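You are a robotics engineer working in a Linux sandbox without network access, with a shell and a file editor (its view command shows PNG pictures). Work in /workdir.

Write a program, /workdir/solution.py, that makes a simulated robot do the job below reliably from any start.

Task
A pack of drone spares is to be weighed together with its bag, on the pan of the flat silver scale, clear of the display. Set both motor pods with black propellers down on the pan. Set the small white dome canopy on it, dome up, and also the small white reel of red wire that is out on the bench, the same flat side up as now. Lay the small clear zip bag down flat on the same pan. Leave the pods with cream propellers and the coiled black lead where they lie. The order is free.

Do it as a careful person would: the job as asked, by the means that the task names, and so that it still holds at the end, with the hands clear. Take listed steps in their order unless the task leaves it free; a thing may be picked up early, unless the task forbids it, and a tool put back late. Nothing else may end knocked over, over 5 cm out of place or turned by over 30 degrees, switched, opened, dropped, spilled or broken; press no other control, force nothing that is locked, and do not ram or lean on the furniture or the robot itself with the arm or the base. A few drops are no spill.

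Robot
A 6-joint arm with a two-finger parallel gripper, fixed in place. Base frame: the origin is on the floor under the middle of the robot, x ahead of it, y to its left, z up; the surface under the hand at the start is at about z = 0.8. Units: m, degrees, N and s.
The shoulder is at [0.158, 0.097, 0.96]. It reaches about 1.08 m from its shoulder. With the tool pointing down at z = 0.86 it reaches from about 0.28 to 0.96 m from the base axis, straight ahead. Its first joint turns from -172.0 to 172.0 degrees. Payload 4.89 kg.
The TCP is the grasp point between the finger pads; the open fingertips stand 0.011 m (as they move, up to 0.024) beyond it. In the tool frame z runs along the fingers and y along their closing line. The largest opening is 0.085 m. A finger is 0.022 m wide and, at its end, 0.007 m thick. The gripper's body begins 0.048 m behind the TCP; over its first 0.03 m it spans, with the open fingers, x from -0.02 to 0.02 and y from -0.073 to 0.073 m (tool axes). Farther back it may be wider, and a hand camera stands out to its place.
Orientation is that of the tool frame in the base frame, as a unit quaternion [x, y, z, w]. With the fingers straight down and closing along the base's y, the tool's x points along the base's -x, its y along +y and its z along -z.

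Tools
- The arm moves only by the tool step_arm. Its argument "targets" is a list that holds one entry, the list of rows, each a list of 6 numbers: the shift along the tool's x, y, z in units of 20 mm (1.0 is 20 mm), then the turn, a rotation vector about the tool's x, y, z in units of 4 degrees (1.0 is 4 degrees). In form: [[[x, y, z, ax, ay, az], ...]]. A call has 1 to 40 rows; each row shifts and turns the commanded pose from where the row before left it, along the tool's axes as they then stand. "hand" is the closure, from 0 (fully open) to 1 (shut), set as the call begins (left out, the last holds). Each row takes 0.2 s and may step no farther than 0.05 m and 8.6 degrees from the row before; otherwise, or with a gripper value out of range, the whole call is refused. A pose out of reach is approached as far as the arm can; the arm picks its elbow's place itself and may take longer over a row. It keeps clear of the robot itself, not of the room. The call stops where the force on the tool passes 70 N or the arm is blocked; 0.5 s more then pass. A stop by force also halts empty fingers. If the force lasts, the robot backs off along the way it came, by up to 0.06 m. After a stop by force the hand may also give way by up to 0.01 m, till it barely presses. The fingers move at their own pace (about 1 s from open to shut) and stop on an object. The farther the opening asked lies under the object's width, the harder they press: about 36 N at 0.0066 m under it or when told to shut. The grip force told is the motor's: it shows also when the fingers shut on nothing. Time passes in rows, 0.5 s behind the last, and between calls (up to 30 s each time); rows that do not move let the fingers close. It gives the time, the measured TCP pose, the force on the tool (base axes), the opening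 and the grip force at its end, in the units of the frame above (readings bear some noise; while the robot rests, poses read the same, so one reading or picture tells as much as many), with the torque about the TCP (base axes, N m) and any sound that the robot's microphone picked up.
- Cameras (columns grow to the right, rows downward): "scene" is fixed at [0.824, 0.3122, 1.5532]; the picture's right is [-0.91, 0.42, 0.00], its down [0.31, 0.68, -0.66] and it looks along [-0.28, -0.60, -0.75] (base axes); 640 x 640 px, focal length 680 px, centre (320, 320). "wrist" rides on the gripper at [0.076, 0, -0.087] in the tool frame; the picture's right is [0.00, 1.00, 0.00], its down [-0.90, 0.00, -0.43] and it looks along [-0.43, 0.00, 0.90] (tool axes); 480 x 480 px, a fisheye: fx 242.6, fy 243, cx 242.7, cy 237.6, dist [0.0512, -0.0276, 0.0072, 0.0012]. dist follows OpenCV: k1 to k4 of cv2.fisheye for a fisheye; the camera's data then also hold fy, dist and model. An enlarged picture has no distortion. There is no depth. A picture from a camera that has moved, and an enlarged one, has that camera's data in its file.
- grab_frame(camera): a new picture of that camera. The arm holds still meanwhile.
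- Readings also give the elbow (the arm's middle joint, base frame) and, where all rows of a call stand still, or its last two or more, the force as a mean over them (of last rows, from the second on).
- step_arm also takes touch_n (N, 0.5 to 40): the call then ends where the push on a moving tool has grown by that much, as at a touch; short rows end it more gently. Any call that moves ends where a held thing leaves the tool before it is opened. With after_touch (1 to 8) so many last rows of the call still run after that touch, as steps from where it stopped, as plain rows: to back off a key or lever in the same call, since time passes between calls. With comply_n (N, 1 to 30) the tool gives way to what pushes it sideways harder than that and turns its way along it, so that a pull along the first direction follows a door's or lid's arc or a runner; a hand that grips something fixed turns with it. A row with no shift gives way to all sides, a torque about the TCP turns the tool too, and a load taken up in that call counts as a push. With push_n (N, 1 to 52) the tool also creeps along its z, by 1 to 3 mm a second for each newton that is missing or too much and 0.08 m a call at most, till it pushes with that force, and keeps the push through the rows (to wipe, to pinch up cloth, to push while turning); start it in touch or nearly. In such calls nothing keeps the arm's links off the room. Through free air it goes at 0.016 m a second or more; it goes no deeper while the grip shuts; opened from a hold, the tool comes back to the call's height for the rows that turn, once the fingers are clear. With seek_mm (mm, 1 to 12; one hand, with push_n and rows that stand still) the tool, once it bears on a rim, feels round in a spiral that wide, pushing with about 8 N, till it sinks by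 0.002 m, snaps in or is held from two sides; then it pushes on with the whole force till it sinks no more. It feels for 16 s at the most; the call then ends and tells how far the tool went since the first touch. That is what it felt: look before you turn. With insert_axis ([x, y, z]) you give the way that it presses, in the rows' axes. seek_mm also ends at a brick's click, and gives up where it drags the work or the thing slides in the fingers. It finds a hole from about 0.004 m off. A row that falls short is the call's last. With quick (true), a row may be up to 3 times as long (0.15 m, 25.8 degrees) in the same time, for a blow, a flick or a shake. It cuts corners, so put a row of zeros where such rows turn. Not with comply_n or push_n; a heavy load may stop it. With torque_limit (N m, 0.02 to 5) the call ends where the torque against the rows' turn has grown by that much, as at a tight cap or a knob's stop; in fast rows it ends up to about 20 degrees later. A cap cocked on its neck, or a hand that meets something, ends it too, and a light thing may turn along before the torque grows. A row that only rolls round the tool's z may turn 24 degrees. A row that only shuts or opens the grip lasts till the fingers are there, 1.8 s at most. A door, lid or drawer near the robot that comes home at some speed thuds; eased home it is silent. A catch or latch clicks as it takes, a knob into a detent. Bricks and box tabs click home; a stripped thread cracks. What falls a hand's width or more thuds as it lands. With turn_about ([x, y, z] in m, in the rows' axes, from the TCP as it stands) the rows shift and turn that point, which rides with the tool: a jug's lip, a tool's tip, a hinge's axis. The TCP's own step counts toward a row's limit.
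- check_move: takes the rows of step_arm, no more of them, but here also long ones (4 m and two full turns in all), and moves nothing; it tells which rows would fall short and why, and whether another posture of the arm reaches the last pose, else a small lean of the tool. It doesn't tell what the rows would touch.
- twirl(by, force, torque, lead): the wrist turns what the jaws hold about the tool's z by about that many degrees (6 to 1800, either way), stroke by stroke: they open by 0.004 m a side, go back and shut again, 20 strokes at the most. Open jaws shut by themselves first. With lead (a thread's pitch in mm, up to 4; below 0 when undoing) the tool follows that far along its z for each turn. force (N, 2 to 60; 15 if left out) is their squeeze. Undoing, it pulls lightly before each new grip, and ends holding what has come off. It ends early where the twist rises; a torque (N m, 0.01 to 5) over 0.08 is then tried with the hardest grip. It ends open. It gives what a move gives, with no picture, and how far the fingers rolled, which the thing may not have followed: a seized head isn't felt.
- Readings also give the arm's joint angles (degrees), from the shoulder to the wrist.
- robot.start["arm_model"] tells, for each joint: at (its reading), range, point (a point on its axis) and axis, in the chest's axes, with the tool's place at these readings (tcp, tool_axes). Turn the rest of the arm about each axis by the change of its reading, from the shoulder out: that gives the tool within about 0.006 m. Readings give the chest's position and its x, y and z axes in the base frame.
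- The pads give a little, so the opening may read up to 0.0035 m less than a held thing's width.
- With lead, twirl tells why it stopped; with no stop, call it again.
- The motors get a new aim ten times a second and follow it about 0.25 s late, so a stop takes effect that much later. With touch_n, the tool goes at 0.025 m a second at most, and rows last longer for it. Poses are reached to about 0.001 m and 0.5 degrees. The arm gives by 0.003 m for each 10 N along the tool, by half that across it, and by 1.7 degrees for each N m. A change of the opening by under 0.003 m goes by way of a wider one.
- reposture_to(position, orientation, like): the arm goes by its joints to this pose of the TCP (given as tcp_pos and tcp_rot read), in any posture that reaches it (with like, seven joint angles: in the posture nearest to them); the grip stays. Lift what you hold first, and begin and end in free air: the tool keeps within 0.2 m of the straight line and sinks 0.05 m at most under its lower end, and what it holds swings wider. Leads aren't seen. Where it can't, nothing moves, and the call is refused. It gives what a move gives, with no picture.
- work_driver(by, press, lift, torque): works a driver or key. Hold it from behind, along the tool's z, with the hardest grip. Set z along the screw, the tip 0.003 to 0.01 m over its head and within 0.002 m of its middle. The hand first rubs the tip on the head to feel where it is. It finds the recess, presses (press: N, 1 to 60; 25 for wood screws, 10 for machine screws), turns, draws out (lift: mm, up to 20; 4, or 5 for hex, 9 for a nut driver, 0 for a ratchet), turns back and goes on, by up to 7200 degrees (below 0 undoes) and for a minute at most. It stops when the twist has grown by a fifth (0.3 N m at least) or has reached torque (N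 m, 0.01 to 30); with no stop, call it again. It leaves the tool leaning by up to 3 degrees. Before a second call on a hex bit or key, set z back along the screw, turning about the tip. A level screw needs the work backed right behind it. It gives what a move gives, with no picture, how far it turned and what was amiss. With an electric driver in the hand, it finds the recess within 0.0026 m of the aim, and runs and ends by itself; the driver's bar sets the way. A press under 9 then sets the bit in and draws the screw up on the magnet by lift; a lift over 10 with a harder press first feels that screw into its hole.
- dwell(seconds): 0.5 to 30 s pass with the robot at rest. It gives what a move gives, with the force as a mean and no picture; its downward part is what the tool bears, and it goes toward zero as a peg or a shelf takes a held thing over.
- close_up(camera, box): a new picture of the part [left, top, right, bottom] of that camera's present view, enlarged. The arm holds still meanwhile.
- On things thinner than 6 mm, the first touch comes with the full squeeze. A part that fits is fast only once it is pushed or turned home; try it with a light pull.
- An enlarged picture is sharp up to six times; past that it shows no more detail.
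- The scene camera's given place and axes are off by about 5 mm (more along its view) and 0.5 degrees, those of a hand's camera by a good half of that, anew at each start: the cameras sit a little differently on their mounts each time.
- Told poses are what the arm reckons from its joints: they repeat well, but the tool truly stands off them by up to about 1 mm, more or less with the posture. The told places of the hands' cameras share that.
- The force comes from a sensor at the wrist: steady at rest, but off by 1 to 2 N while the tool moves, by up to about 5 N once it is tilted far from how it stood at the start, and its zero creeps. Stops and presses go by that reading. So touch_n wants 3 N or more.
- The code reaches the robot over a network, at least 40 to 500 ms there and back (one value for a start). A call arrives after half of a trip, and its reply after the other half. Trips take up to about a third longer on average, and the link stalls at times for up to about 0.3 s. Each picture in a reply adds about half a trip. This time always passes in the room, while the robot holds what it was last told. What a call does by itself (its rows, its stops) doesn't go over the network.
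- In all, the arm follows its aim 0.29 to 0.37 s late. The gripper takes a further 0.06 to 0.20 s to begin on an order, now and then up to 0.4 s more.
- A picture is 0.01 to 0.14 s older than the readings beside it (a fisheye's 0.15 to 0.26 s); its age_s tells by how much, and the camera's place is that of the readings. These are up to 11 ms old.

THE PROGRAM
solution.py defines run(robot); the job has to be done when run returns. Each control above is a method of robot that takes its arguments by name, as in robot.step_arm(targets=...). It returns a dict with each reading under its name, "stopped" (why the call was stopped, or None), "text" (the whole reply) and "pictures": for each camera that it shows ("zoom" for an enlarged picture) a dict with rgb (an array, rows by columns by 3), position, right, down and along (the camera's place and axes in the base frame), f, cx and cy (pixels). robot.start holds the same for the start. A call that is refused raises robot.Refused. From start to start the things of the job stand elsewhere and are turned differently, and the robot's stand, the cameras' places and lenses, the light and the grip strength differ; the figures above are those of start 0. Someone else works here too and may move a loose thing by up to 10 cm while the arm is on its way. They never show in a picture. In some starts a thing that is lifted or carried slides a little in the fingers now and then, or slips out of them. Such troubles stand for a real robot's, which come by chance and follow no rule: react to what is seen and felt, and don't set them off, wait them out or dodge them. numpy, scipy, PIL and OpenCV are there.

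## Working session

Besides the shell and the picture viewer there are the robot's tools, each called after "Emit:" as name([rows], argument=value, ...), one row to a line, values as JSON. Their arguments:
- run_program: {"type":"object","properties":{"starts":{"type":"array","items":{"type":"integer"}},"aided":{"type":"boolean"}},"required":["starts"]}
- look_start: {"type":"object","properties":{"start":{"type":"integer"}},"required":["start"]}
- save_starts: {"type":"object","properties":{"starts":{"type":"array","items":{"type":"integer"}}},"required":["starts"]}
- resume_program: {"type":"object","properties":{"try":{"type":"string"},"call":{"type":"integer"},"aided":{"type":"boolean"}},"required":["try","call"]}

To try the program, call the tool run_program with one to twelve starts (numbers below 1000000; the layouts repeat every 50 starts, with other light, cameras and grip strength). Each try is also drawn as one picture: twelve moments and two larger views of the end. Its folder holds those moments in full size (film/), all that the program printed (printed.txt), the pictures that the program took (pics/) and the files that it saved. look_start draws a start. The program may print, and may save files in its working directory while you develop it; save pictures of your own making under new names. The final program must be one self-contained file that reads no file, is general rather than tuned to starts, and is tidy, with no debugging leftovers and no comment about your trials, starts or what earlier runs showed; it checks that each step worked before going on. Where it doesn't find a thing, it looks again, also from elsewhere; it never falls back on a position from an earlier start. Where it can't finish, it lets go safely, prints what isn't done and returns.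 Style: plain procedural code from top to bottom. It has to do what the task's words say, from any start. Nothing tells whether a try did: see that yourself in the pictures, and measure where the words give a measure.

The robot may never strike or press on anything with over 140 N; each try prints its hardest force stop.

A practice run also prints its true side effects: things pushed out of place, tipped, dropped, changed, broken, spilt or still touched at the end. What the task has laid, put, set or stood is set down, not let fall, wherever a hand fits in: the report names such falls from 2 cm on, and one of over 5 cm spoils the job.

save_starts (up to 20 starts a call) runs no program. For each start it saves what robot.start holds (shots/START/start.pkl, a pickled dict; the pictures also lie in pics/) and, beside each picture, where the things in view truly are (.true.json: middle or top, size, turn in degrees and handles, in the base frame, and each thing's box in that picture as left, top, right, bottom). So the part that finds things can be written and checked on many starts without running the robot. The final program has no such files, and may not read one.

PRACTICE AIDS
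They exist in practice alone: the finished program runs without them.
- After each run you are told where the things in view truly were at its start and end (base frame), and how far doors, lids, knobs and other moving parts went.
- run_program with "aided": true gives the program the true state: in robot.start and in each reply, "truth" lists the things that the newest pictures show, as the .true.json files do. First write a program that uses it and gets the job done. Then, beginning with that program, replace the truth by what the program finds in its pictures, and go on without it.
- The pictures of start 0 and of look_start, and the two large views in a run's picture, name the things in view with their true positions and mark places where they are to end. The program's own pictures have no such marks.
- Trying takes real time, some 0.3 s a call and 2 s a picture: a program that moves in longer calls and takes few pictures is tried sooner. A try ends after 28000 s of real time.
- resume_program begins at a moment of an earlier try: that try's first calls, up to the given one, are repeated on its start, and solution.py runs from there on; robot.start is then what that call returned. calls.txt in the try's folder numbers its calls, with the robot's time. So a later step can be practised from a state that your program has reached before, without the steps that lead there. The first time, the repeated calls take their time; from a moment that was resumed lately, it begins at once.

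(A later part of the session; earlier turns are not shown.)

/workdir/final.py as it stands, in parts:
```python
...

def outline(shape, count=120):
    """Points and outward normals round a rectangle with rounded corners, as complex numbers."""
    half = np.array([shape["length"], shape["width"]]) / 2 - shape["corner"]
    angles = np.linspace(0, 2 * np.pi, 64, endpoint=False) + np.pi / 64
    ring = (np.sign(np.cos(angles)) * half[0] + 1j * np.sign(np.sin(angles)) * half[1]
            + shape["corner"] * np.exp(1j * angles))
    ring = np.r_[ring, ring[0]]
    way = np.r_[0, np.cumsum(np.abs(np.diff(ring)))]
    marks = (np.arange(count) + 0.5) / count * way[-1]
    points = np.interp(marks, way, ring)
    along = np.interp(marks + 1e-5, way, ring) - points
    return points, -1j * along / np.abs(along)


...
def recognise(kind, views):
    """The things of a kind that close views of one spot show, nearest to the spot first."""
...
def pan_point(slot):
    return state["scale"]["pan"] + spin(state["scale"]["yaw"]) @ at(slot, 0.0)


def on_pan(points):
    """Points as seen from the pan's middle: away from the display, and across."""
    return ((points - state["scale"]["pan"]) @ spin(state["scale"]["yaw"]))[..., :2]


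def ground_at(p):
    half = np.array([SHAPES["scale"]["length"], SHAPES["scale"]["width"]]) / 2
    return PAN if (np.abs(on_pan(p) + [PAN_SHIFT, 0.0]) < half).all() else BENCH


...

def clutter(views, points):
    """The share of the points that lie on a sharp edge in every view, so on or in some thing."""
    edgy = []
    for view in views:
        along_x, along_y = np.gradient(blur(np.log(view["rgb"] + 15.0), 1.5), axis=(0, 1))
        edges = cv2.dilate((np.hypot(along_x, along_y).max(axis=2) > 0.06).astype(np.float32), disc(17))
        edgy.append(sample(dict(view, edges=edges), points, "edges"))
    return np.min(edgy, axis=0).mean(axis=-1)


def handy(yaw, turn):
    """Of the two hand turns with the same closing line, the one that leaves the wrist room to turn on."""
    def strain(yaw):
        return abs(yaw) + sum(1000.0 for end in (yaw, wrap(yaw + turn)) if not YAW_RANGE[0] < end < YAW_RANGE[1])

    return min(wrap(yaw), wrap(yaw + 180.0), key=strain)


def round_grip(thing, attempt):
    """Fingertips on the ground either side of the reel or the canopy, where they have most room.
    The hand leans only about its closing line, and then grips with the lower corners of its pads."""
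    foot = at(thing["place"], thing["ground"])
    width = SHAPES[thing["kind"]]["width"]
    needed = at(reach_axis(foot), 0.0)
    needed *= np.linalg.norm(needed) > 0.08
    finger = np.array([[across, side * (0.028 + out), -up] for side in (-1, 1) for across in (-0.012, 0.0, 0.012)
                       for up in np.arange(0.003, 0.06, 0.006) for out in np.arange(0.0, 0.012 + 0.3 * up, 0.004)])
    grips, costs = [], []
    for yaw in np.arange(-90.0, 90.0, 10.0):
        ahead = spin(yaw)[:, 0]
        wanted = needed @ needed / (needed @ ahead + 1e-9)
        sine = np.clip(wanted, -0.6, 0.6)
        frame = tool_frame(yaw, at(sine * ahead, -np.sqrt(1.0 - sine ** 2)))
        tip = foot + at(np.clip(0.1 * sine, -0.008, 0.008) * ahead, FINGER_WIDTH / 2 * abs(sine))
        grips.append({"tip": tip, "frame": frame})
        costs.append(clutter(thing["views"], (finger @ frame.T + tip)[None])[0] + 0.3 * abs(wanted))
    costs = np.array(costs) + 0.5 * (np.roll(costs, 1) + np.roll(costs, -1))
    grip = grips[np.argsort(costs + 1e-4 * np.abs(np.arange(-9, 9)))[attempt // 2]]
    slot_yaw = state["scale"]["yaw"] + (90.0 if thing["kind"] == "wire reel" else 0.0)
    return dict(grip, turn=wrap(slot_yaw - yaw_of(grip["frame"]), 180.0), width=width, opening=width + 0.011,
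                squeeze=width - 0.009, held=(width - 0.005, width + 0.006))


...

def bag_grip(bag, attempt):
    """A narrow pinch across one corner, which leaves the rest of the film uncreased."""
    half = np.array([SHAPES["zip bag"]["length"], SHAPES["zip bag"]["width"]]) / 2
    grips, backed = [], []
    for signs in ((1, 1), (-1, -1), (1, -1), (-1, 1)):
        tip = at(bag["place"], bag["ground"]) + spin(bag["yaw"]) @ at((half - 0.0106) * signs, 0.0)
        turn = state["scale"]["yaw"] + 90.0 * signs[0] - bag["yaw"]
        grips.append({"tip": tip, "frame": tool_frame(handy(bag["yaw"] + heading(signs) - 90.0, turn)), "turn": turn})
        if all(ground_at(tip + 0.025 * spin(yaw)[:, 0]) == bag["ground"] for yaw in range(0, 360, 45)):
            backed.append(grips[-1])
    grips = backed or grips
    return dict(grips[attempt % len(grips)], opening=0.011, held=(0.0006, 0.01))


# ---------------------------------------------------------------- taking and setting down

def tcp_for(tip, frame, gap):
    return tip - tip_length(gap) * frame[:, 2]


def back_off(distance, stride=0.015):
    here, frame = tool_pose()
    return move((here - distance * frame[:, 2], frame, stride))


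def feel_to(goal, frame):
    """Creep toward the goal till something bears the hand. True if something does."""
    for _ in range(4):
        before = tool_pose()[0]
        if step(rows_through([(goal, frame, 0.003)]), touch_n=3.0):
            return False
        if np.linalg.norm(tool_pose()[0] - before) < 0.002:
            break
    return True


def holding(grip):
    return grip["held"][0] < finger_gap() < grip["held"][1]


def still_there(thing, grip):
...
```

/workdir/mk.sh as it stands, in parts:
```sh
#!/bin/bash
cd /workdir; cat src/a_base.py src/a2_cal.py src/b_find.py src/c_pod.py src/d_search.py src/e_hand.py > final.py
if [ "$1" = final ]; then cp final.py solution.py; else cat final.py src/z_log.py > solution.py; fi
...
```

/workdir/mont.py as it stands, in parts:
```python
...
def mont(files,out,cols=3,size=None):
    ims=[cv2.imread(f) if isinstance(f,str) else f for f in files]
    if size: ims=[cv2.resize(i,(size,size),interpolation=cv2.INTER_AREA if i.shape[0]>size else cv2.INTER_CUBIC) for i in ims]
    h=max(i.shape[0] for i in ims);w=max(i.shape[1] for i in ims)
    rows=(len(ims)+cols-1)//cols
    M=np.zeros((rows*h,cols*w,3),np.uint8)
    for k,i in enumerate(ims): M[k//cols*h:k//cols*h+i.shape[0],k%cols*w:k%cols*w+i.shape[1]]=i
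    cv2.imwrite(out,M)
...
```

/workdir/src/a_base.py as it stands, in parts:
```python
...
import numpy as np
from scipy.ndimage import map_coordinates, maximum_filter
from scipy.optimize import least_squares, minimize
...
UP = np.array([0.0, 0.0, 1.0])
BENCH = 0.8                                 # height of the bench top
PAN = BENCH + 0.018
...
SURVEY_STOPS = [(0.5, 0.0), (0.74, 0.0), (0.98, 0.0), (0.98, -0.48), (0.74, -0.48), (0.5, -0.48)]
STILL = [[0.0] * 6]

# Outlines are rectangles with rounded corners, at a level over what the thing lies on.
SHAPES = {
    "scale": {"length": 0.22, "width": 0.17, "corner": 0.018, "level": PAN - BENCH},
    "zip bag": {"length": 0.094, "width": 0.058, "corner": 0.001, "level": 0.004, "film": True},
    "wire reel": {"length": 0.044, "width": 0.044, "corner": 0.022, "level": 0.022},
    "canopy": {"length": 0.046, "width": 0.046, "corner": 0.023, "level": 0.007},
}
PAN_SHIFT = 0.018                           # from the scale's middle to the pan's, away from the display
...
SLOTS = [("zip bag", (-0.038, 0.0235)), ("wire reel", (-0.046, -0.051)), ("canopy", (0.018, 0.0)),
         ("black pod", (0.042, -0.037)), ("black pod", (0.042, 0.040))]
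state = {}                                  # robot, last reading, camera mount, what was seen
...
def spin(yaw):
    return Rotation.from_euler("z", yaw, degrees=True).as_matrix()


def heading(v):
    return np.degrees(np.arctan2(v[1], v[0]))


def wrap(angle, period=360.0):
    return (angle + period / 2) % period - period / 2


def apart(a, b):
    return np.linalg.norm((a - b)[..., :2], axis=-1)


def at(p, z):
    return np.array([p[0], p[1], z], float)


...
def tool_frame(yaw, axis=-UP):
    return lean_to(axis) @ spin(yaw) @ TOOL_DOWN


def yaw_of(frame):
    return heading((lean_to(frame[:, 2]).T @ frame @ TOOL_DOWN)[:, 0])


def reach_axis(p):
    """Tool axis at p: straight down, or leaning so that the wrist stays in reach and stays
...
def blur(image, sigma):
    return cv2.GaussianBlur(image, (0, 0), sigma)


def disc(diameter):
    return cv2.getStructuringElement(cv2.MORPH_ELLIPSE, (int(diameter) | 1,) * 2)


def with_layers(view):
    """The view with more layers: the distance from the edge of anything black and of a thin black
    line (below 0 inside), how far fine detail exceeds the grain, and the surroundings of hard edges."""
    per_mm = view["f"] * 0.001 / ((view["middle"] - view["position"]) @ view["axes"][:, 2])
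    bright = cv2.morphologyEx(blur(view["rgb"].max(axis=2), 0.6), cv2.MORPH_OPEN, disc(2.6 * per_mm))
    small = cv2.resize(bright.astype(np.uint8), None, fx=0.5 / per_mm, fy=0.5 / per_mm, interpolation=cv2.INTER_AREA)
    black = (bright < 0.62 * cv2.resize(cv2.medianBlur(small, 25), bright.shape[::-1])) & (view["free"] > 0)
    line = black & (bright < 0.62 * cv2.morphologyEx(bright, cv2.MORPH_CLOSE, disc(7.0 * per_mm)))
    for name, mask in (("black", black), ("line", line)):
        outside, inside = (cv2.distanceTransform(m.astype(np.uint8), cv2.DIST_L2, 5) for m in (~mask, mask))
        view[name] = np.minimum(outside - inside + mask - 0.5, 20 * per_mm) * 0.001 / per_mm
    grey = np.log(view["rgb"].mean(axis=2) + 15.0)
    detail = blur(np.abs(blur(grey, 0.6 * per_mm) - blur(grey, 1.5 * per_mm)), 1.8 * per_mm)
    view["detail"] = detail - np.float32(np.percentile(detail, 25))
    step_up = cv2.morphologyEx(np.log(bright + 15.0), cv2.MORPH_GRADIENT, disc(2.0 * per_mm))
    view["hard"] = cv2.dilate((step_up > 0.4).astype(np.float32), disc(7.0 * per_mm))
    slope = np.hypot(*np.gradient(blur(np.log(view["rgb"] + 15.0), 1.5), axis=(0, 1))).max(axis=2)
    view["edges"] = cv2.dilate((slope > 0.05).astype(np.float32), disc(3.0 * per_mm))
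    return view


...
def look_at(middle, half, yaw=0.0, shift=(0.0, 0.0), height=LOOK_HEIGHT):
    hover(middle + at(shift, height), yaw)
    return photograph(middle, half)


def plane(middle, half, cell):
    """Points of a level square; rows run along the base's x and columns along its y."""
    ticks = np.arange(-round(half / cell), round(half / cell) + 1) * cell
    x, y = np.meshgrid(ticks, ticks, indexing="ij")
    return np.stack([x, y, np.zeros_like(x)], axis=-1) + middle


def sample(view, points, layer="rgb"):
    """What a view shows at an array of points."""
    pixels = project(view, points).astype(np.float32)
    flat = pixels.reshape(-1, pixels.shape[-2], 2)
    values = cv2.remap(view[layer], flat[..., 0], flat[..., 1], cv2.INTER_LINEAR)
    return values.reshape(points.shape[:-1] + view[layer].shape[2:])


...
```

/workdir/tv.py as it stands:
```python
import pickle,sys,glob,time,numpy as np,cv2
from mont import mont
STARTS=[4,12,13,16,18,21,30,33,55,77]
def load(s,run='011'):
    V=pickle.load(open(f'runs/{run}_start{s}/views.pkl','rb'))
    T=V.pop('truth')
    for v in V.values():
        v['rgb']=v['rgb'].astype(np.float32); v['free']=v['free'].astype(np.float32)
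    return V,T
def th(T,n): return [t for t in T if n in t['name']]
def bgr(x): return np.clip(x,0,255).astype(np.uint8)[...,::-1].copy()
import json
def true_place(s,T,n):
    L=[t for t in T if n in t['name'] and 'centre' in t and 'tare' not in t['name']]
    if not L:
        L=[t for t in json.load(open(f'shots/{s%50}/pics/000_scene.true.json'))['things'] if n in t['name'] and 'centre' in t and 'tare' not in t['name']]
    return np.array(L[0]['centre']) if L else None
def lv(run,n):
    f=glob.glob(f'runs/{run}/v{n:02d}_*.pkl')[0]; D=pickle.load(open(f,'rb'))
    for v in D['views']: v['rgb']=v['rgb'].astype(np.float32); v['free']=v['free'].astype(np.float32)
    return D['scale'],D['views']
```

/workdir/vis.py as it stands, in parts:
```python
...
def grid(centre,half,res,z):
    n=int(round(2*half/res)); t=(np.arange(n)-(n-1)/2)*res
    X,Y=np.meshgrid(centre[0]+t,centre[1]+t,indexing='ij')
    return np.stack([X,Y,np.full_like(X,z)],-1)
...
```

View /workdir/v/a.png

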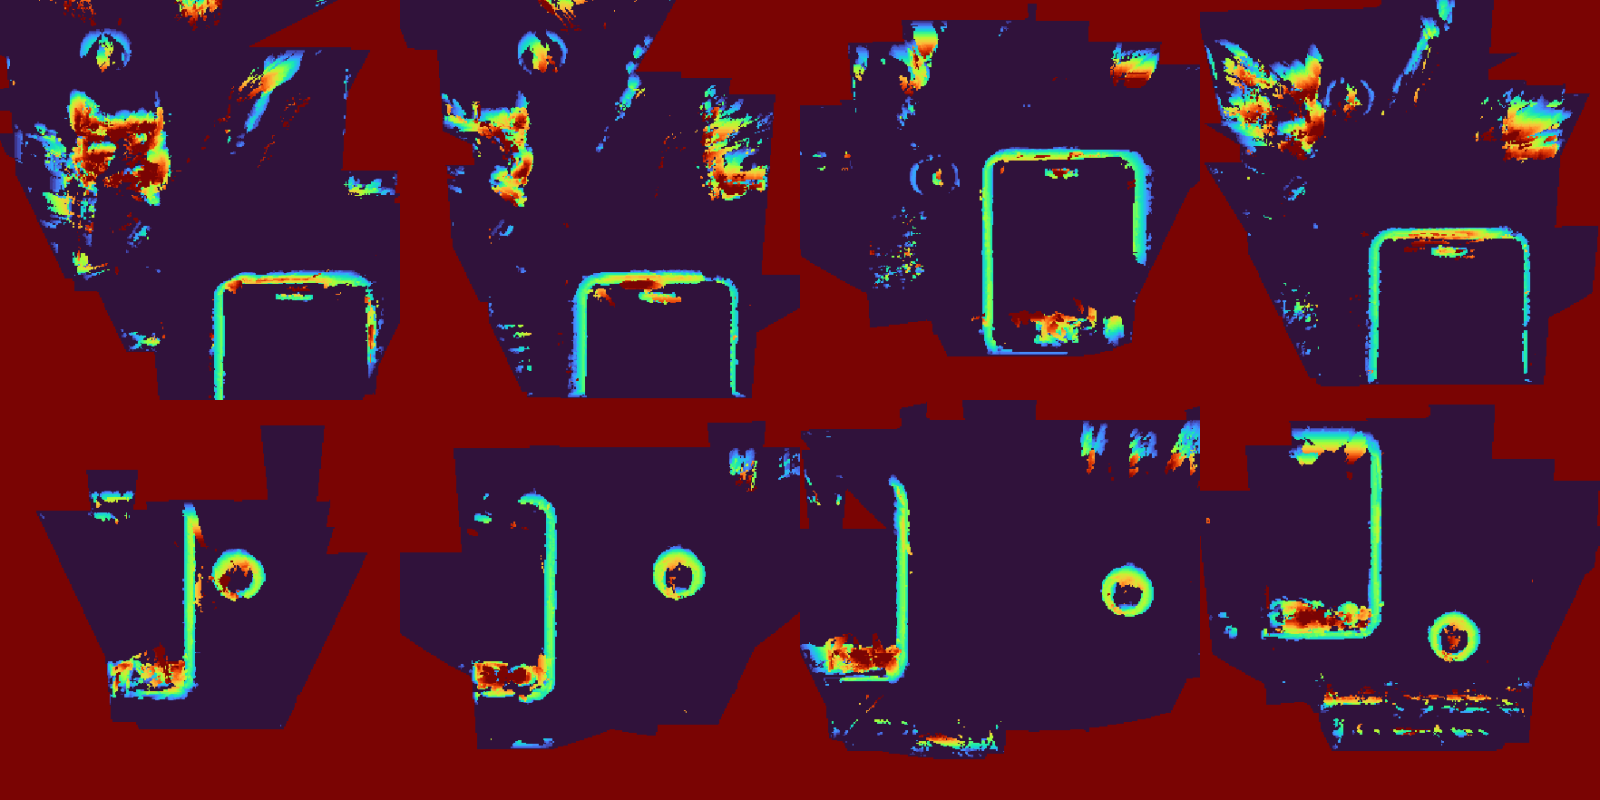

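```bash
cd /workdir && python3 - <<'E'
p='src/a_base.py'; s=open(p).read()
s=s.replace('''(slope > 0.05).astype(np.float32), disc(3.0 * per_mm))''','''(slope > 0.06).astype(np.float32), disc(5.0 * per_mm))''')
s=s.replace('from scipy.ndimage import map_coordinates, maximum_filter','from scipy.ndimage import label, map_coordinates, maximum_filter')
s=s.replace('''STILL = [[0.0] * 6]
''','''MAP_CELL = 0.0015
STILL = [[0.0] * 6]
''')
open(p,'w').write(s)

p='src/d_search.py'; s=open(p).read()
s=s.replace('''def ground_at(p):
    half = np.array([SHAPES["scale"]["length"], SHAPES["scale"]["width"]]) / 2
    return PAN if (np.abs(on_pan(p) + [PAN_SHIFT, 0.0]) < half).all() else BENCH
''','''def outside_scale(points):
    """How far points lie outside the scale's outline; below 0 within it."""
    return (np.abs(on_pan(points) + [PAN_SHIFT, 0.0]) - half_size("scale")).max(axis=-1)


def ground_at(p):
    return PAN if outside_scale(p) < 0 else BENCH
''')
open(p,'w').write(s)
p='src/b_find.py'; s=open(p).read()
s=s.replace('''def outline(shape''','''def half_size(kind):
    return np.array([SHAPES[kind]["length"], SHAPES[kind]["width"]]) / 2


def outline(shape''')
open(p,'w').write(s)

p='src/e_hand.py'; s=open(p).read()
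a=s.index('def clutter'); b=s.index('def handy')
s=s[:a]+s[b:]
s=s.replace('''        costs.append(clutter(thing["views"], (finger @ frame.T + tip)[None])[0] + 0.3 * abs(wanted))
    costs = np.array(costs) + 0.5 * (np.roll(costs, 1) + np.roll(costs, -1))
    grip = grips[np.argsort(costs + 1e-4 * np.abs(np.arange(-9, 9)))[attempt // 2]]
    slot_yaw = state["scale"]["yaw"] + (90.0 if thing["kind"] == "wire reel" else 0.0)
    return dict(grip, turn=wrap(slot_yaw - yaw_of(grip["frame"]), 180.0), width=width, opening=width + 0.011,
                squeeze=width - 0.009, held=(width - 0.005, width + 0.006))
''','''        clutter = np.min([sample(view, (finger @ frame.T + tip)[None], "edges") for view in thing["views"]], axis=0)
        costs.append(clutter.mean() + 0.3 * abs(wanted) + 0.0002 * abs(grips[-1]["turn"]))
    costs = np.array(costs) + 0.5 * (np.roll(costs, 1) + np.roll(costs, -1))
    return dict(grips[np.argsort(costs)[attempt // 2]], width=width, opening=width + 0.011,
                squeeze=width - 0.009, held=(width - 0.005, width + 0.006))
''')
s=s.replace('''        grips.append({"tip": tip, "frame": frame})
''','''        grips.append({"tip": tip, "frame": frame, "turn": wrap(slot_yaw - yaw, 180.0)})
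''')
s=s.replace('''    needed = at(reach_axis(foot), 0.0)
''','''    slot_yaw = state["scale"]["yaw"] + (90.0 if thing["kind"] == "wire reel" else 0.0)
    needed = at(reach_axis(foot), 0.0)
''')
a=s.index('def bag_grip'); b=s.index('# ---------------------------------------------------------------- taking')
s=s[:a]+'''def bag_grip(bag, attempt):
    """A narrow pinch across one corner, which leaves the rest of the film uncreased.
    That corner leads the way onto the pan."""
    grips = []
    for signs in ((1, 1), (-1, -1), (1, -1), (-1, 1)):
        tip = at(bag["place"], bag["ground"]) + spin(bag["yaw"]) @ at((half_size("zip bag") - 0.0106) * signs, 0.0)
        turn = wrap(state["scale"]["yaw"] - 90.0 * signs[0] - bag["yaw"])
        unbacked = ground_at(tip) != bag["ground"] or abs(outside_scale(tip)) < 0.025
        grips.append({"tip": tip, "frame": tool_frame(handy(bag["yaw"] + heading(signs) - 90.0, turn)), "turn": turn,
                      "rank": (unbacked, signs[0] != signs[1], apart(tip, state["scale"]["pan"]))})
    grips = sorted(grips, key=lambda grip: grip["rank"])
    return dict(grips[attempt % 4], opening=0.011, held=(0.0006, 0.01))


# ---------------------------------------------------------------- planning ways

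def height_map(views, points):
    """Heights over a level grid. What lies flat on it looks alike in all views, and a thing
    stands where the lines of sight to the differences meet."""
    seen = np.array([cv2.erode(sample(view, points, "free"), disc(7)) > 0.99 for view in views])
    shades = [np.log(sample(view, points).mean(axis=2) + 15.0) for view in views]
    details = np.array([blur(shade, 0.6) - blur(shade, 2.5) for shade in shades])
    flat = np.ma.median(np.ma.array(details, mask=~seen), axis=0).filled(0.0).astype(np.float32)
    contrast = cv2.dilate(np.abs(flat), disc(3))
    odd = [cv2.dilate(np.float32(np.abs(detail - flat) > 0.05 + 0.5 * contrast), disc(3)) for detail in details]
    layers = np.stack([odd * seen, seen], axis=-1).astype(np.float32)
    levels, solid = np.arange(0.003, 0.07, 0.002), []
    for z in levels:
        votes = 0.0
        for view, layer in zip(views, layers):
            eye = view["position"] - points[0, 0]
            spread = eye[2] / (eye[2] - z)
            warp = np.c_[np.eye(2) * spread, eye[1::-1] / MAP_CELL * (1.0 - spread)]
            votes = votes + cv2.warpAffine(layer, warp, layer.shape[1::-1], flags=cv2.WARP_INVERSE_MAP | cv2.INTER_LINEAR)
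        solid.append((votes[..., 0] > 0.7 * votes[..., 1]) & (votes[..., 1] > 2.5))
    lumps, _ = label(solid, np.ones((3, 3, 3)))
    solid = np.array(solid) & (np.bincount(lumps.ravel()) > 150)[lumps]
    heights = np.maximum((solid * levels[:, None, None]).max(axis=0), 0.004 * (contrast > 0.25))
    return np.where(seen.sum(axis=0) < 3, levels[-1], heights)


def tops_along(thing, goal):
    """A grid round the way from a thing to a goal, and the top of all else that stands there."""
    start, views = at(thing["place"], BENCH), list(thing["views"])
    for number, stop in enumerate(np.linspace(start, at(goal, BENCH), int(apart(start, goal) / 0.12) + 2)):
        ahead = 0.11 if reach_axis(stop + [0.11, 0.0, 0.18])[2] < -0.92 else 0.0
        shifts = [(ahead, -0.11), (0.0, 0.11)] if number % 2 else [(ahead, 0.11), (0.0, -0.11)]
        views += [look_at(stop, 0.15, 0.0, shift, 0.18) for shift in shifts]
    points = plane(at((start + goal) / 2, 0.0), apart(start, goal) / 2 + 0.17, MAP_CELL)
    on_bench, on_scale = (height_map(views, points + (ground + 0.001) * UP) for ground in (BENCH, PAN))
    outside, others = outside_scale(points), apart(points, start) > SHAPES[thing["kind"]]["width"] / 2 + 0.009
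    tops = np.where(outside < 0, PAN + on_scale * others * (outside < -0.008), BENCH + on_bench * others * (outside > 0.012))
    return points, maximum_filter(tops, footprint=disc(5))


def low_way(thing, grip, slot):
    """Places and turns that keep a round thing close over whatever is under it, since a fall
    from higher up can turn it over. Of all ways with one bend, the one with the least fall."""
    start, goal = at(thing["place"], thing["ground"]), pan_point(slot)
    points, tops = tops_along(thing, goal)
    radius = grip["width"] / 2
    hand = [[across, side * (radius + 0.007 + 0.4 * up), -up] for side in (-1, 1) for across in (-0.009, 0.0, 0.009)
            for up in np.arange(0.0, 0.07, 0.01)] + [[0.09, side, -0.09] for side in (-0.02, 0.0, 0.02)]
    load = np.vstack([hand @ grip["frame"].T + grip["tip"] - start,
                      [spin(yaw)[:, 0] * radius * part for yaw in range(0, 360, 12) for part in (0.6, 1.0)]])
    bends = plane((start + goal) / 2, apart(start, goal) / 2 + 0.03, 0.02).reshape(-1, 1, 3)
    first, second = apart(bends, start), apart(bends, goal)
    share = np.linspace(0.0, 1.0, int(apart(start, goal) / 0.009) + 2)
    gone = share * (first + second)
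    ways = (start + (bends - start) * np.minimum(gone / (first + 1e-9), 1.0)[..., None]
            + (goal - bends) * np.maximum((gone - first) / (second + 1e-9), 0.0)[..., None])
    turns = grip["turn"] * np.clip((share - 0.25) / 0.4, 0.0, 1.0)
    spots = ways[:, :, None] + np.array([load @ spin(turn).T for turn in turns]) - points[0, 0]
    under = map_coordinates(tops, [spots[..., 0] / MAP_CELL, spots[..., 1] / MAP_CELL], order=0, mode="nearest")
    ground = np.where(outside_scale(ways) < 0, PAN, BENCH)
    fall = maximum_filter((under - load[:, 2]).max(axis=2), (1, 3)) - ground
    best = np.argmin((first + second)[:, 0] * np.mean(1.0 + np.minimum(fall / 0.005, 5.0) ** 2, axis=1))
    return [(at(place, z), turn) for place, z, turn in zip(ways[best], ground[best] + 0.006 + 1.25 * fall[best], turns)]


'''+s[b:]
open(p,'w').write(s)
E
./mk.sh; cat > t17.py <<'E'
from tv import *
import final as F
from final import *
import sys,pickle
S=pickle.load(open('/workdir/shots/0/start.pkl','rb'))
ims=[]
for a in sys.argv[1:]:
    r,n,kind=a.split(':'); kind={'c':'canopy','r':'wire reel'}[kind]
    sc,V=lv(r,int(n)); state['scale']=sc; state['first_joint']=np.array([.06,0]); V=[with_layers(v) for v in V]
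    th_=recognise(kind,V[:3])[0]; slot=[s for k,s in SLOTS if k==kind][0]
    rest=list(V[3:]); F.look_at=lambda *a: rest.pop(0) if len(rest)>1 else rest[0]
    keep=[]; ta=getattr(F,'_ta',F.tops_along); F._ta=ta
    F.tops_along=lambda *a: (keep.append(ta(*a)),keep[-1])[1]
    g=round_grip(th_,0); t=time.time(); way=low_way(th_,g,slot); P,T=keep[0]
    print(a,'%.1fs'%(time.time()-t),round(yaw_of(g['frame'])),round(g['turn']),[int(round((p[2]-.8)*1000)) for p,_ in way])
    h=cv2.applyColorMap(np.clip((T-.8)/.06*255,0,255).astype(np.uint8),cv2.COLORMAP_TURBO); h=cv2.resize(h,None,fx=2,fy=2,interpolation=0)
    for p,tu in way:
        c=((p-P[0,0])[1::-1]/MAP_CELL*2); d=spin(yaw_of(g['frame'])+tu)[1::-1,1]*.03/MAP_CELL*2
        cv2.line(h,tuple((c-d).astype(int).tolist()),tuple((c+d).astype(int).tolist()),(255,255,255),1)
    ims.append(h[::-1,::-1][70:-70,70:-70].copy())
mont(ims,'v/a.png',4,380)
E
python3 t17.py 016_start{4,18,30,16}:5:c 016_start{4,18,30,16}:3:r
```

```text
1036 final.py
016_start4:5:c 3.9s 0 0 [26, 26, 26, 26, 26, 26, 26, 26, 16, 6, 6, 6, 11, 24, 34, 34, 34, 20, 6, 10, 10, 10, 6, 6, 11, 11, 11, 11, 11, 11, 11, 11, 11, 28, 28, 28, 24, 24, 24, 24, 44, 44, 44, 44, 44]
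016_start18:5:c 3.1s 0 0 [6, 6, 6, 6, 6, 6, 9, 9, 9, 7, 7, 7, 6, 6, 6, 6, 6, 6, 6, 6, 6, 6, 6, 6, 10, 10, 10, 6, 28, 28, 28, 24, 39, 39, 39, 39, 39, 39, 39, 39]
016_start30:5:c 1.0s 0 0 [6, 6, 28, 28, 28, 28, 24, 24, 24, 24, 24, 24, 24, 24, 24, 24, 24, 24]
016_start16:5:c 1.9s -70 70 [6, 6, 6, 6, 6, 6, 11, 11, 11, 11, 11, 11, 11, 11, 11, 11, 11, 28, 28, 28, 24, 24, 24, 24, 24, 24, 24, 24, 24]
016_start4:3:r 1.0s 70 20 [10, 10, 6, 6, 6, 6, 6, 6, 28, 28, 24, 24, 24]
016_start18:3:r 1.0s 40 50 [6, 6, 6, 6, 6, 6, 6, 6, 6, 6, 6, 6, 6, 6, 28, 28, 28, 24, 24, 24, 24, 24]
016_start30:3:r 2.1s -40 -50 [6, 6, 6, 6, 6, 6, 6, 6, 6, 6, 6, 6, 6, 6, 6, 6, 6, 6, 6, 6, 6, 6, 6, 6, 6, 28, 28, 28, 24, 24, 24, 24, 24]
016_start16:3:r 0.9s 70 20 [6, 6, 6, 6, 6, 6, 6, 6, 6, 6, 6, 28, 28, 28, 24, 24, 24, 24]
```

View /workdir/v/a.png

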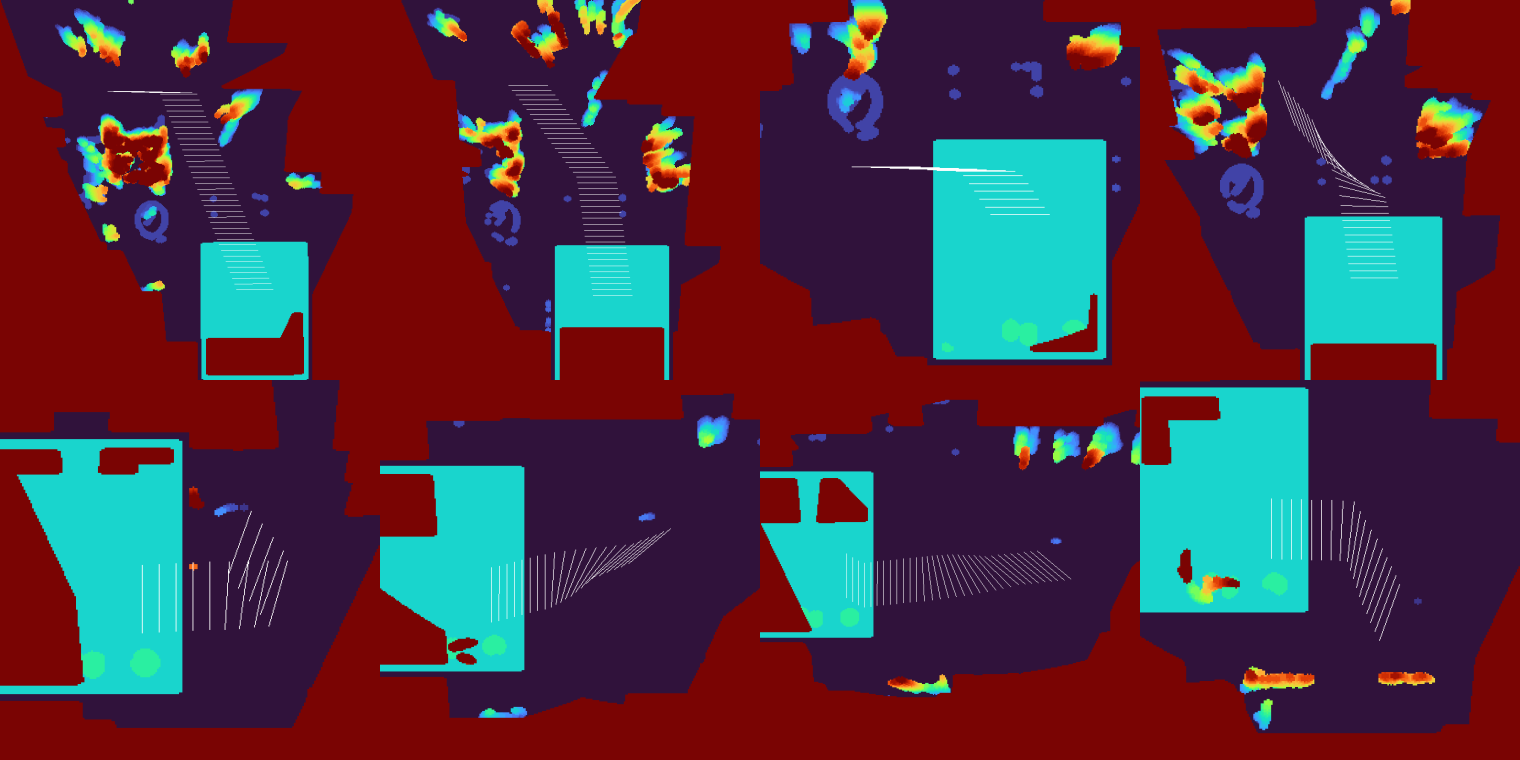

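```bash
cd /workdir && cat mk.sh && wc -l src/* && cat src/e_hand.py
```

```text
#!/bin/bash
cd /workdir; cat src/a_base.py src/a2_cal.py src/b_find.py src/c_pod.py src/d_search.py src/e_hand.py > final.py
if [ "$1" = final ]; then cp final.py solution.py; else cat final.py src/z_log.py > solution.py; fi
python3 -c "import solution" && wc -l final.py
   43 src/a2_cal.py
  273 src/a_base.py
   98 src/b_find.py
   87 src/c_pod.py
  215 src/d_search.py
  320 src/e_hand.py
   52 src/z_log.py
 1088 total


# ---------------------------------------------------------------- planning grips

def handy(yaw, turn):
    """Of the two hand turns with the same closing line, the one that leaves the wrist room to turn on."""
    def strain(yaw):
        return abs(yaw) + sum(1000.0 for end in (yaw, wrap(yaw + turn)) if not YAW_RANGE[0] < end < YAW_RANGE[1])

    return min(wrap(yaw), wrap(yaw + 180.0), key=strain)


def round_grip(thing, attempt):
    """Fingertips on the ground either side of the reel or the canopy, where they have most room.
    The hand leans only about its closing line, and then grips with the lower corners of its pads."""
    foot = at(thing["place"], thing["ground"])
    width = SHAPES[thing["kind"]]["width"]
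    slot_yaw = state["scale"]["yaw"] + (90.0 if thing["kind"] == "wire reel" else 0.0)
    needed = at(reach_axis(foot), 0.0)
    needed *= np.linalg.norm(needed) > 0.08
    finger = np.array([[across, side * (0.028 + out), -up] for side in (-1, 1) for across in (-0.012, 0.0, 0.012)
                       for up in np.arange(0.003, 0.06, 0.006) for out in np.arange(0.0, 0.012 + 0.3 * up, 0.004)])
    grips, costs = [], []
    for yaw in np.arange(-90.0, 90.0, 10.0):
        ahead = spin(yaw)[:, 0]
        wanted = needed @ needed / (needed @ ahead + 1e-9)
        sine = np.clip(wanted, -0.6, 0.6)
        frame = tool_frame(yaw, at(sine * ahead, -np.sqrt(1.0 - sine ** 2)))
        tip = foot + at(np.clip(0.1 * sine, -0.008, 0.008) * ahead, FINGER_WIDTH / 2 * abs(sine))
        grips.append({"tip": tip, "frame": frame, "turn": wrap(slot_yaw - yaw, 180.0)})
        clutter = np.min([sample(view, (finger @ frame.T + tip)[None], "edges") for view in thing["views"]], axis=0)
        costs.append(clutter.mean() + 0.3 * abs(wanted) + 0.0002 * abs(grips[-1]["turn"]))
    costs = np.array(costs) + 0.5 * (np.roll(costs, 1) + np.roll(costs, -1))
    return dict(grips[np.argsort(costs)[attempt // 2]], width=width, opening=width + 0.011,
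                squeeze=width - 0.009, held=(width - 0.005, width + 0.006))


def pod_grip(pod, attempt):
    """Pinch the free upper end of the guard, beside its strut; if the guard is not up, the body."""
    turn, place = pod["turn"], pod["place"]
    motor = turn[:, 2]
    if turn[2, 0] > 0.3 and abs(motor[2]) < 0.45:
        strut, end = pod_points(32.9, np.sign(turn[2, 1]) * np.array([28.0, 60.0]), 24.1) @ turn.T + place
        closing, axis = motor, unit(motor * motor[2] - UP)
        out = np.cross(closing, axis)
        out *= np.sign(out @ (end - strut))
        tip = end + out * (0.0165 - out @ (end - strut)) + 0.015 * axis
        grip = {"opening": 0.015, "held": (0.0015, 0.008)}
    else:
        across = turn[:, 1] if abs(motor[2]) > 0.9 else np.cross(motor, UP)
        closing, axis = unit(at(across, 0.0)), -UP
        tip = place - 0.009 * motor - 0.007 * UP
        grip = {"opening": 0.024, "held": (0.004, 0.018)}
    tip[2] = max(tip[2], pod["ground"] + 0.002)
    swing = state["scale"]["yaw"] - heading(motor)
    frame = tool_frame(handy(heading(lean_to(axis).T @ closing) - 90.0, swing), axis)
    return dict(grip, tip=tip, frame=frame, squeeze=0.0, turn=swing)


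def bag_grip(bag, attempt):
    """A narrow pinch across one corner, which leaves the rest of the film uncreased.
    That corner leads the way onto the pan."""
    grips = []
    for signs in ((1, 1), (-1, -1), (1, -1), (-1, 1)):
        tip = at(bag["place"], bag["ground"]) + spin(bag["yaw"]) @ at((half_size("zip bag") - 0.0106) * signs, 0.0)
        turn = wrap(state["scale"]["yaw"] - 90.0 * signs[0] - bag["yaw"])
        unbacked = ground_at(tip) != bag["ground"] or abs(outside_scale(tip)) < 0.025
        grips.append({"tip": tip, "frame": tool_frame(handy(bag["yaw"] + heading(signs) - 90.0, turn)), "turn": turn,
                      "rank": (unbacked, signs[0] != signs[1], apart(tip, state["scale"]["pan"]))})
    grips = sorted(grips, key=lambda grip: grip["rank"])
    return dict(grips[attempt % 4], opening=0.011, held=(0.0006, 0.01))


# ---------------------------------------------------------------- planning ways

def height_map(views, points):
    """Heights over a level grid. What lies flat on it looks alike in all views, and a thing
    stands where the lines of sight to the differences meet."""
    seen = np.array([cv2.erode(sample(view, points, "free"), disc(7)) > 0.99 for view in views])
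    shades = [np.log(sample(view, points).mean(axis=2) + 15.0) for view in views]
    details = np.array([blur(shade, 0.6) - blur(shade, 2.5) for shade in shades])
    flat = np.ma.median(np.ma.array(details, mask=~seen), axis=0).filled(0.0).astype(np.float32)
    contrast = cv2.dilate(np.abs(flat), disc(3))
    odd = [cv2.dilate(np.float32(np.abs(detail - flat) > 0.05 + 0.5 * contrast), disc(3)) for detail in details]
    layers = np.stack([odd * seen, seen], axis=-1).astype(np.float32)
    levels, solid = np.arange(0.003, 0.07, 0.002), []
    for z in levels:
        votes = 0.0
        for view, layer in zip(views, layers):
            eye = view["position"] - points[0, 0]
            spread = eye[2] / (eye[2] - z)
            warp = np.c_[np.eye(2) * spread, eye[1::-1] / MAP_CELL * (1.0 - spread)]
            votes = votes + cv2.warpAffine(layer, warp, layer.shape[1::-1], flags=cv2.WARP_INVERSE_MAP | cv2.INTER_LINEAR)
        solid.append((votes[..., 0] > 0.7 * votes[..., 1]) & (votes[..., 1] > 2.5))
    lumps, _ = label(solid, np.ones((3, 3, 3)))
    solid = np.array(solid) & (np.bincount(lumps.ravel()) > 150)[lumps]
    heights = np.maximum((solid * levels[:, None, None]).max(axis=0), 0.004 * (contrast > 0.25))
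    return np.where(seen.sum(axis=0) < 3, levels[-1], heights)


def tops_along(thing, goal):
    """A grid round the way from a thing to a goal, and the top of all else that stands there."""
    start, views = at(thing["place"], BENCH), list(thing["views"])
    for number, stop in enumerate(np.linspace(start, at(goal, BENCH), int(apart(start, goal) / 0.12) + 2)):
        ahead = 0.11 if reach_axis(stop + [0.11, 0.0, 0.18])[2] < -0.92 else 0.0
        shifts = [(ahead, -0.11), (0.0, 0.11)] if number % 2 else [(ahead, 0.11), (0.0, -0.11)]
        views += [look_at(stop, 0.15, 0.0, shift, 0.18) for shift in shifts]
    points = plane(at((start + goal) / 2, 0.0), apart(start, goal) / 2 + 0.17, MAP_CELL)
    on_bench, on_scale = (height_map(views, points + (ground + 0.001) * UP) for ground in (BENCH, PAN))
    outside, others = outside_scale(points), apart(points, start) > SHAPES[thing["kind"]]["width"] / 2 + 0.009
    tops = np.where(outside < 0, PAN + on_scale * others * (outside < -0.008), BENCH + on_bench * others * (outside > 0.012))
    return points, maximum_filter(tops, footprint=disc(5))


def low_way(thing, grip, slot):
    """Places and turns that keep a round thing close over whatever is under it, since a fall
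    from higher up can turn it over. Of all ways with one bend, the one with the least fall."""
    start, goal = at(thing["place"], thing["ground"]), pan_point(slot)
    points, tops = tops_along(thing, goal)
    radius = grip["width"] / 2
    hand = [[across, side * (radius + 0.007 + 0.4 * up), -up] for side in (-1, 1) for across in (-0.009, 0.0, 0.009)
            for up in np.arange(0.0, 0.07, 0.01)] + [[0.09, side, -0.09] for side in (-0.02, 0.0, 0.02)]
    load = np.vstack([hand @ grip["frame"].T + grip["tip"] - start,
                      [spin(yaw)[:, 0] * radius * part for yaw in range(0, 360, 12) for part in (0.6, 1.0)]])
    bends = plane((start + goal) / 2, apart(start, goal) / 2 + 0.03, 0.02).reshape(-1, 1, 3)
    first, second = apart(bends, start), apart(bends, goal)
    share = np.linspace(0.0, 1.0, int(apart(start, goal) / 0.009) + 2)
    gone = share * (first + second)
    ways = (start + (bends - start) * np.minimum(gone / (first + 1e-9), 1.0)[..., None]
            + (goal - bends) * np.maximum((gone - first) / (second + 1e-9), 0.0)[..., None])
    turns = grip["turn"] * np.clip((share - 0.25) / 0.4, 0.0, 1.0)
    spots = ways[:, :, None] + np.array([load @ spin(turn).T for turn in turns]) - points[0, 0]
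    under = map_coordinates(tops, [spots[..., 0] / MAP_CELL, spots[..., 1] / MAP_CELL], order=0, mode="nearest")
    ground = np.where(outside_scale(ways) < 0, PAN, BENCH)
    fall = maximum_filter((under - load[:, 2]).max(axis=2), (1, 3)) - ground
    best = np.argmin((first + second)[:, 0] * np.mean(1.0 + np.minimum(fall / 0.005, 5.0) ** 2, axis=1))
    return [(at(place, z), turn) for place, z, turn in zip(ways[best], ground[best] + 0.006 + 1.25 * fall[best], turns)]


# ---------------------------------------------------------------- taking and setting down

def tcp_for(tip, frame, gap):
    return tip - tip_length(gap) * frame[:, 2]


def back_off(distance, stride=0.015):
    here, frame = tool_pose()
    return move((here - distance * frame[:, 2], frame, stride))


def feel_to(goal, frame):
    """Creep toward the goal till something bears the hand. True if something does."""
    for _ in range(4):
        before = tool_pose()[0]
        if step(rows_through([(goal, frame, 0.003)]), touch_n=3.0):
            return False
        if np.linalg.norm(tool_pose()[0] - before) < 0.002:
            break
    return True


def holding(grip):
    return grip["held"][0] < finger_gap() < grip["held"][1]


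def still_there(thing, grip):
    """A last look from right over the grip, since things may be moved meanwhile."""
    frame = grip["frame"]
    if not hover(at(grip["tip"], thing["ground"]) - LOOK_HEIGHT * frame[:, 2], yaw_of(frame)):
        return False
    middle = at(thing["place"], thing["ground"] + 0.008)
    views = [photograph(middle, 0.08)]
    if thing["kind"] == "black pod":
        return pod_fit(views, thing["turn"][None], thing["place"][None], 0.0015)[0] > 0.55
    found = match_outline(views, SHAPES[thing["kind"]], thing["place"], 0.07, 0.001, 3)
    return any(apart(other["place"], thing["place"]) < 0.004 and other["fit"] > 0.5 * thing["fit"] for other in found)


def close_on(grip):
    """Lower the fingers round a rigid thing and shut them. True if they hold it."""
    frame = grip["frame"]
    goal = tcp_for(grip["tip"], frame, grip["opening"])
    move((goal - 0.065 * frame[:, 2], frame, 0.02), gap=grip["opening"])
    set_hand(grip["opening"])
    feel_to(goal + (0.003 if "width" in grip else 0.0) * frame[:, 2], frame)
    if (goal - tool_pose()[0]) @ frame[:, 2] > (0.004 if "width" in grip else 0.008):
        return False
    if "width" in grip:                                         # the fingers reach farther as they shut
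        back_off(tip_length(grip["width"]) - tip_length(grip["opening"]) - 0.0003)
    set_hand(grip["squeeze"])
    return holding(grip)


def pinch(grip):
    """Press the fingertips on the film and shut them, wider each time. True if a fold is caught."""
    frame = grip["frame"]
    over = tcp_for(grip["tip"], frame, 0.0) + 0.012 * UP
    for opening in grip["opening"] + np.array([0.0, 0.002, 0.005]):
        move((over, frame, 0.02), gap=opening)
        set_hand(opening)
        if not feel_to(over - 0.02 * UP, frame):
            return False
        step(STILL * 5, gap=0.0, push_n=10.0)
        grip.update(at=tool_pose()[0], opening=opening)
        back_off(0.01)
        if holding(grip):
            return True
    return False


def carry(thing, grip, slot):
    """Take what is held over its slot and lower it till the pan bears it. False if it is lost."""
    here, frame = grip.get("at", tool_pose()[0]), tool_pose()[1]
    turned = spin(grip["turn"]) @ frame
    goal = pan_point(slot) + spin(grip["turn"]) @ (here - at(thing["place"], thing["ground"]))
    if thing["kind"] == "zip bag":                              # its hanging end lands first and is drawn out flat
        drag = unit(at(pan_point(slot) - goal, 0.0))
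        legs = [(at(here, goal[2] + 0.085), frame, 0.015), (goal + 0.075 * drag + 0.085 * UP, turned, 0.025),
                (goal + 0.025 * drag + 0.025 * UP, turned, 0.008), (goal + 0.008 * UP, turned, 0.008)]
    else:
        rise = 0.055 if thing["kind"] == "black pod" else 0.04
        legs = [(at(here, goal[2] + rise), frame, 0.012), (goal + 0.04 * UP, turned, 0.025),
                (goal + 0.022 * UP, turned, 0.012)]
    for leg in legs:
        if not move(leg) or not holding(grip):
            return False
    feel_to(goal - 0.005 * UP, turned)
    return holding(grip)


def slide_bag(bag, slot):
    """Draw the bag to its slot under two fingertips, since each pinch leaves a crease."""
    yaw, gap = wrap(bag["yaw"] - 90.0, 180.0), 0.04
    frame = tool_frame(yaw)
    touch = tcp_for(at(bag["place"], PAN), frame, gap)
    hover(touch + LOOK_HEIGHT * UP, yaw)
    move((touch + 0.05 * UP, frame, 0.02), gap=gap)
    if feel_to(touch - 0.003 * UP, frame) and tool_pose()[0][2] < touch[2] + 0.005:
        turn = wrap(state["scale"]["yaw"] - yaw, 180.0)
        step(rows_through([(at(pan_point(slot), tool_pose()[0][2]), tool_frame(yaw + turn), 0.004)]) + STILL, push_n=3.0)
    back_off(0.05, 0.008)
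    return pan_point(slot)


def release(thing, grip):
    if thing["kind"] == "zip bag":
        set_hand(grip["opening"] + 0.002, push_n=4.0)
    else:
        set_hand(grip["opening"])
    back_off(0.05, 0.008)


def transfer(thing, slot, attempt):
    """One go at bringing a thing to its slot. Returns the spot where it should be looked for next."""
    if thing["kind"] == "zip bag" and (np.abs(on_pan(thing["place"])) < PAN_HALF - 0.005).all():
        return slide_bag(thing, slot)
    plan = {"zip bag": bag_grip, "black pod": pod_grip}.get(thing["kind"], round_grip)
    grip = plan(thing, attempt)
    if not still_there(thing, grip):
        return thing["place"]
    if not (pinch(grip) if thing["kind"] == "zip bag" else close_on(grip)):
        set_hand(grip["opening"])
        back_off(0.06)
        return thing["place"]
    state["cleared"].append(thing["place"])
    offset = at(thing["place"] - tool_pose()[0], 0.0) @ tool_pose()[1]
    if carry(thing, grip, slot):
        spot = pan_point(slot)
        release(thing, grip)
        return spot
    here, frame = tool_pose()
    if holding(grip):
        feel_to(at(here, BENCH), frame)
        release(thing, grip)
    return here + frame @ offset


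# ---------------------------------------------------------------- the job

def in_place(thing, slot):
    near = apart(thing["place"], pan_point(slot)) < (0.018 if thing["kind"] == "black pod" else 0.01)
    if thing["kind"] == "zip bag":
        return near and abs(wrap(thing["yaw"] - state["scale"]["yaw"] - 90.0, 180.0)) < 15.0
    return near


def bring(number, placed):
    """See to it that one slot holds its thing, and note its place. True if that was seen."""
    kind, slot = SLOTS[number]
    hint = placed.pop(number, None)
    taken = [place for other, place in placed.items() if SLOTS[other][0] == kind]
    for attempt in range(8):
        thing = locate(kind, hint, taken)
        if thing is None:
            return False
        if in_place(thing, slot):
            placed[number] = thing["place"]
            return True
        hint = transfer(thing, slot, attempt)
    return False


def do_job():
    """Returns what is not done."""
    survey()
    if not calibrate():
        return ["anything: the camera could not be measured"]
    placed = {}
    for turn, number in enumerate(2 * list(range(len(SLOTS)))):
        if turn <= len(SLOTS) and not find_scale():
            return ["the scale was not found"]
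        bring(number, placed)
    return [kind for number, (kind, _) in enumerate(SLOTS) if number not in placed]


def run(robot):
    begin(robot)
    undone = do_job()
    hover(np.array([0.5, -0.25, BENCH + SURVEY_HEIGHT]), 0.0)
    print("Not done: " + ", ".join(undone) if undone else "All five things are on the pan.")
```

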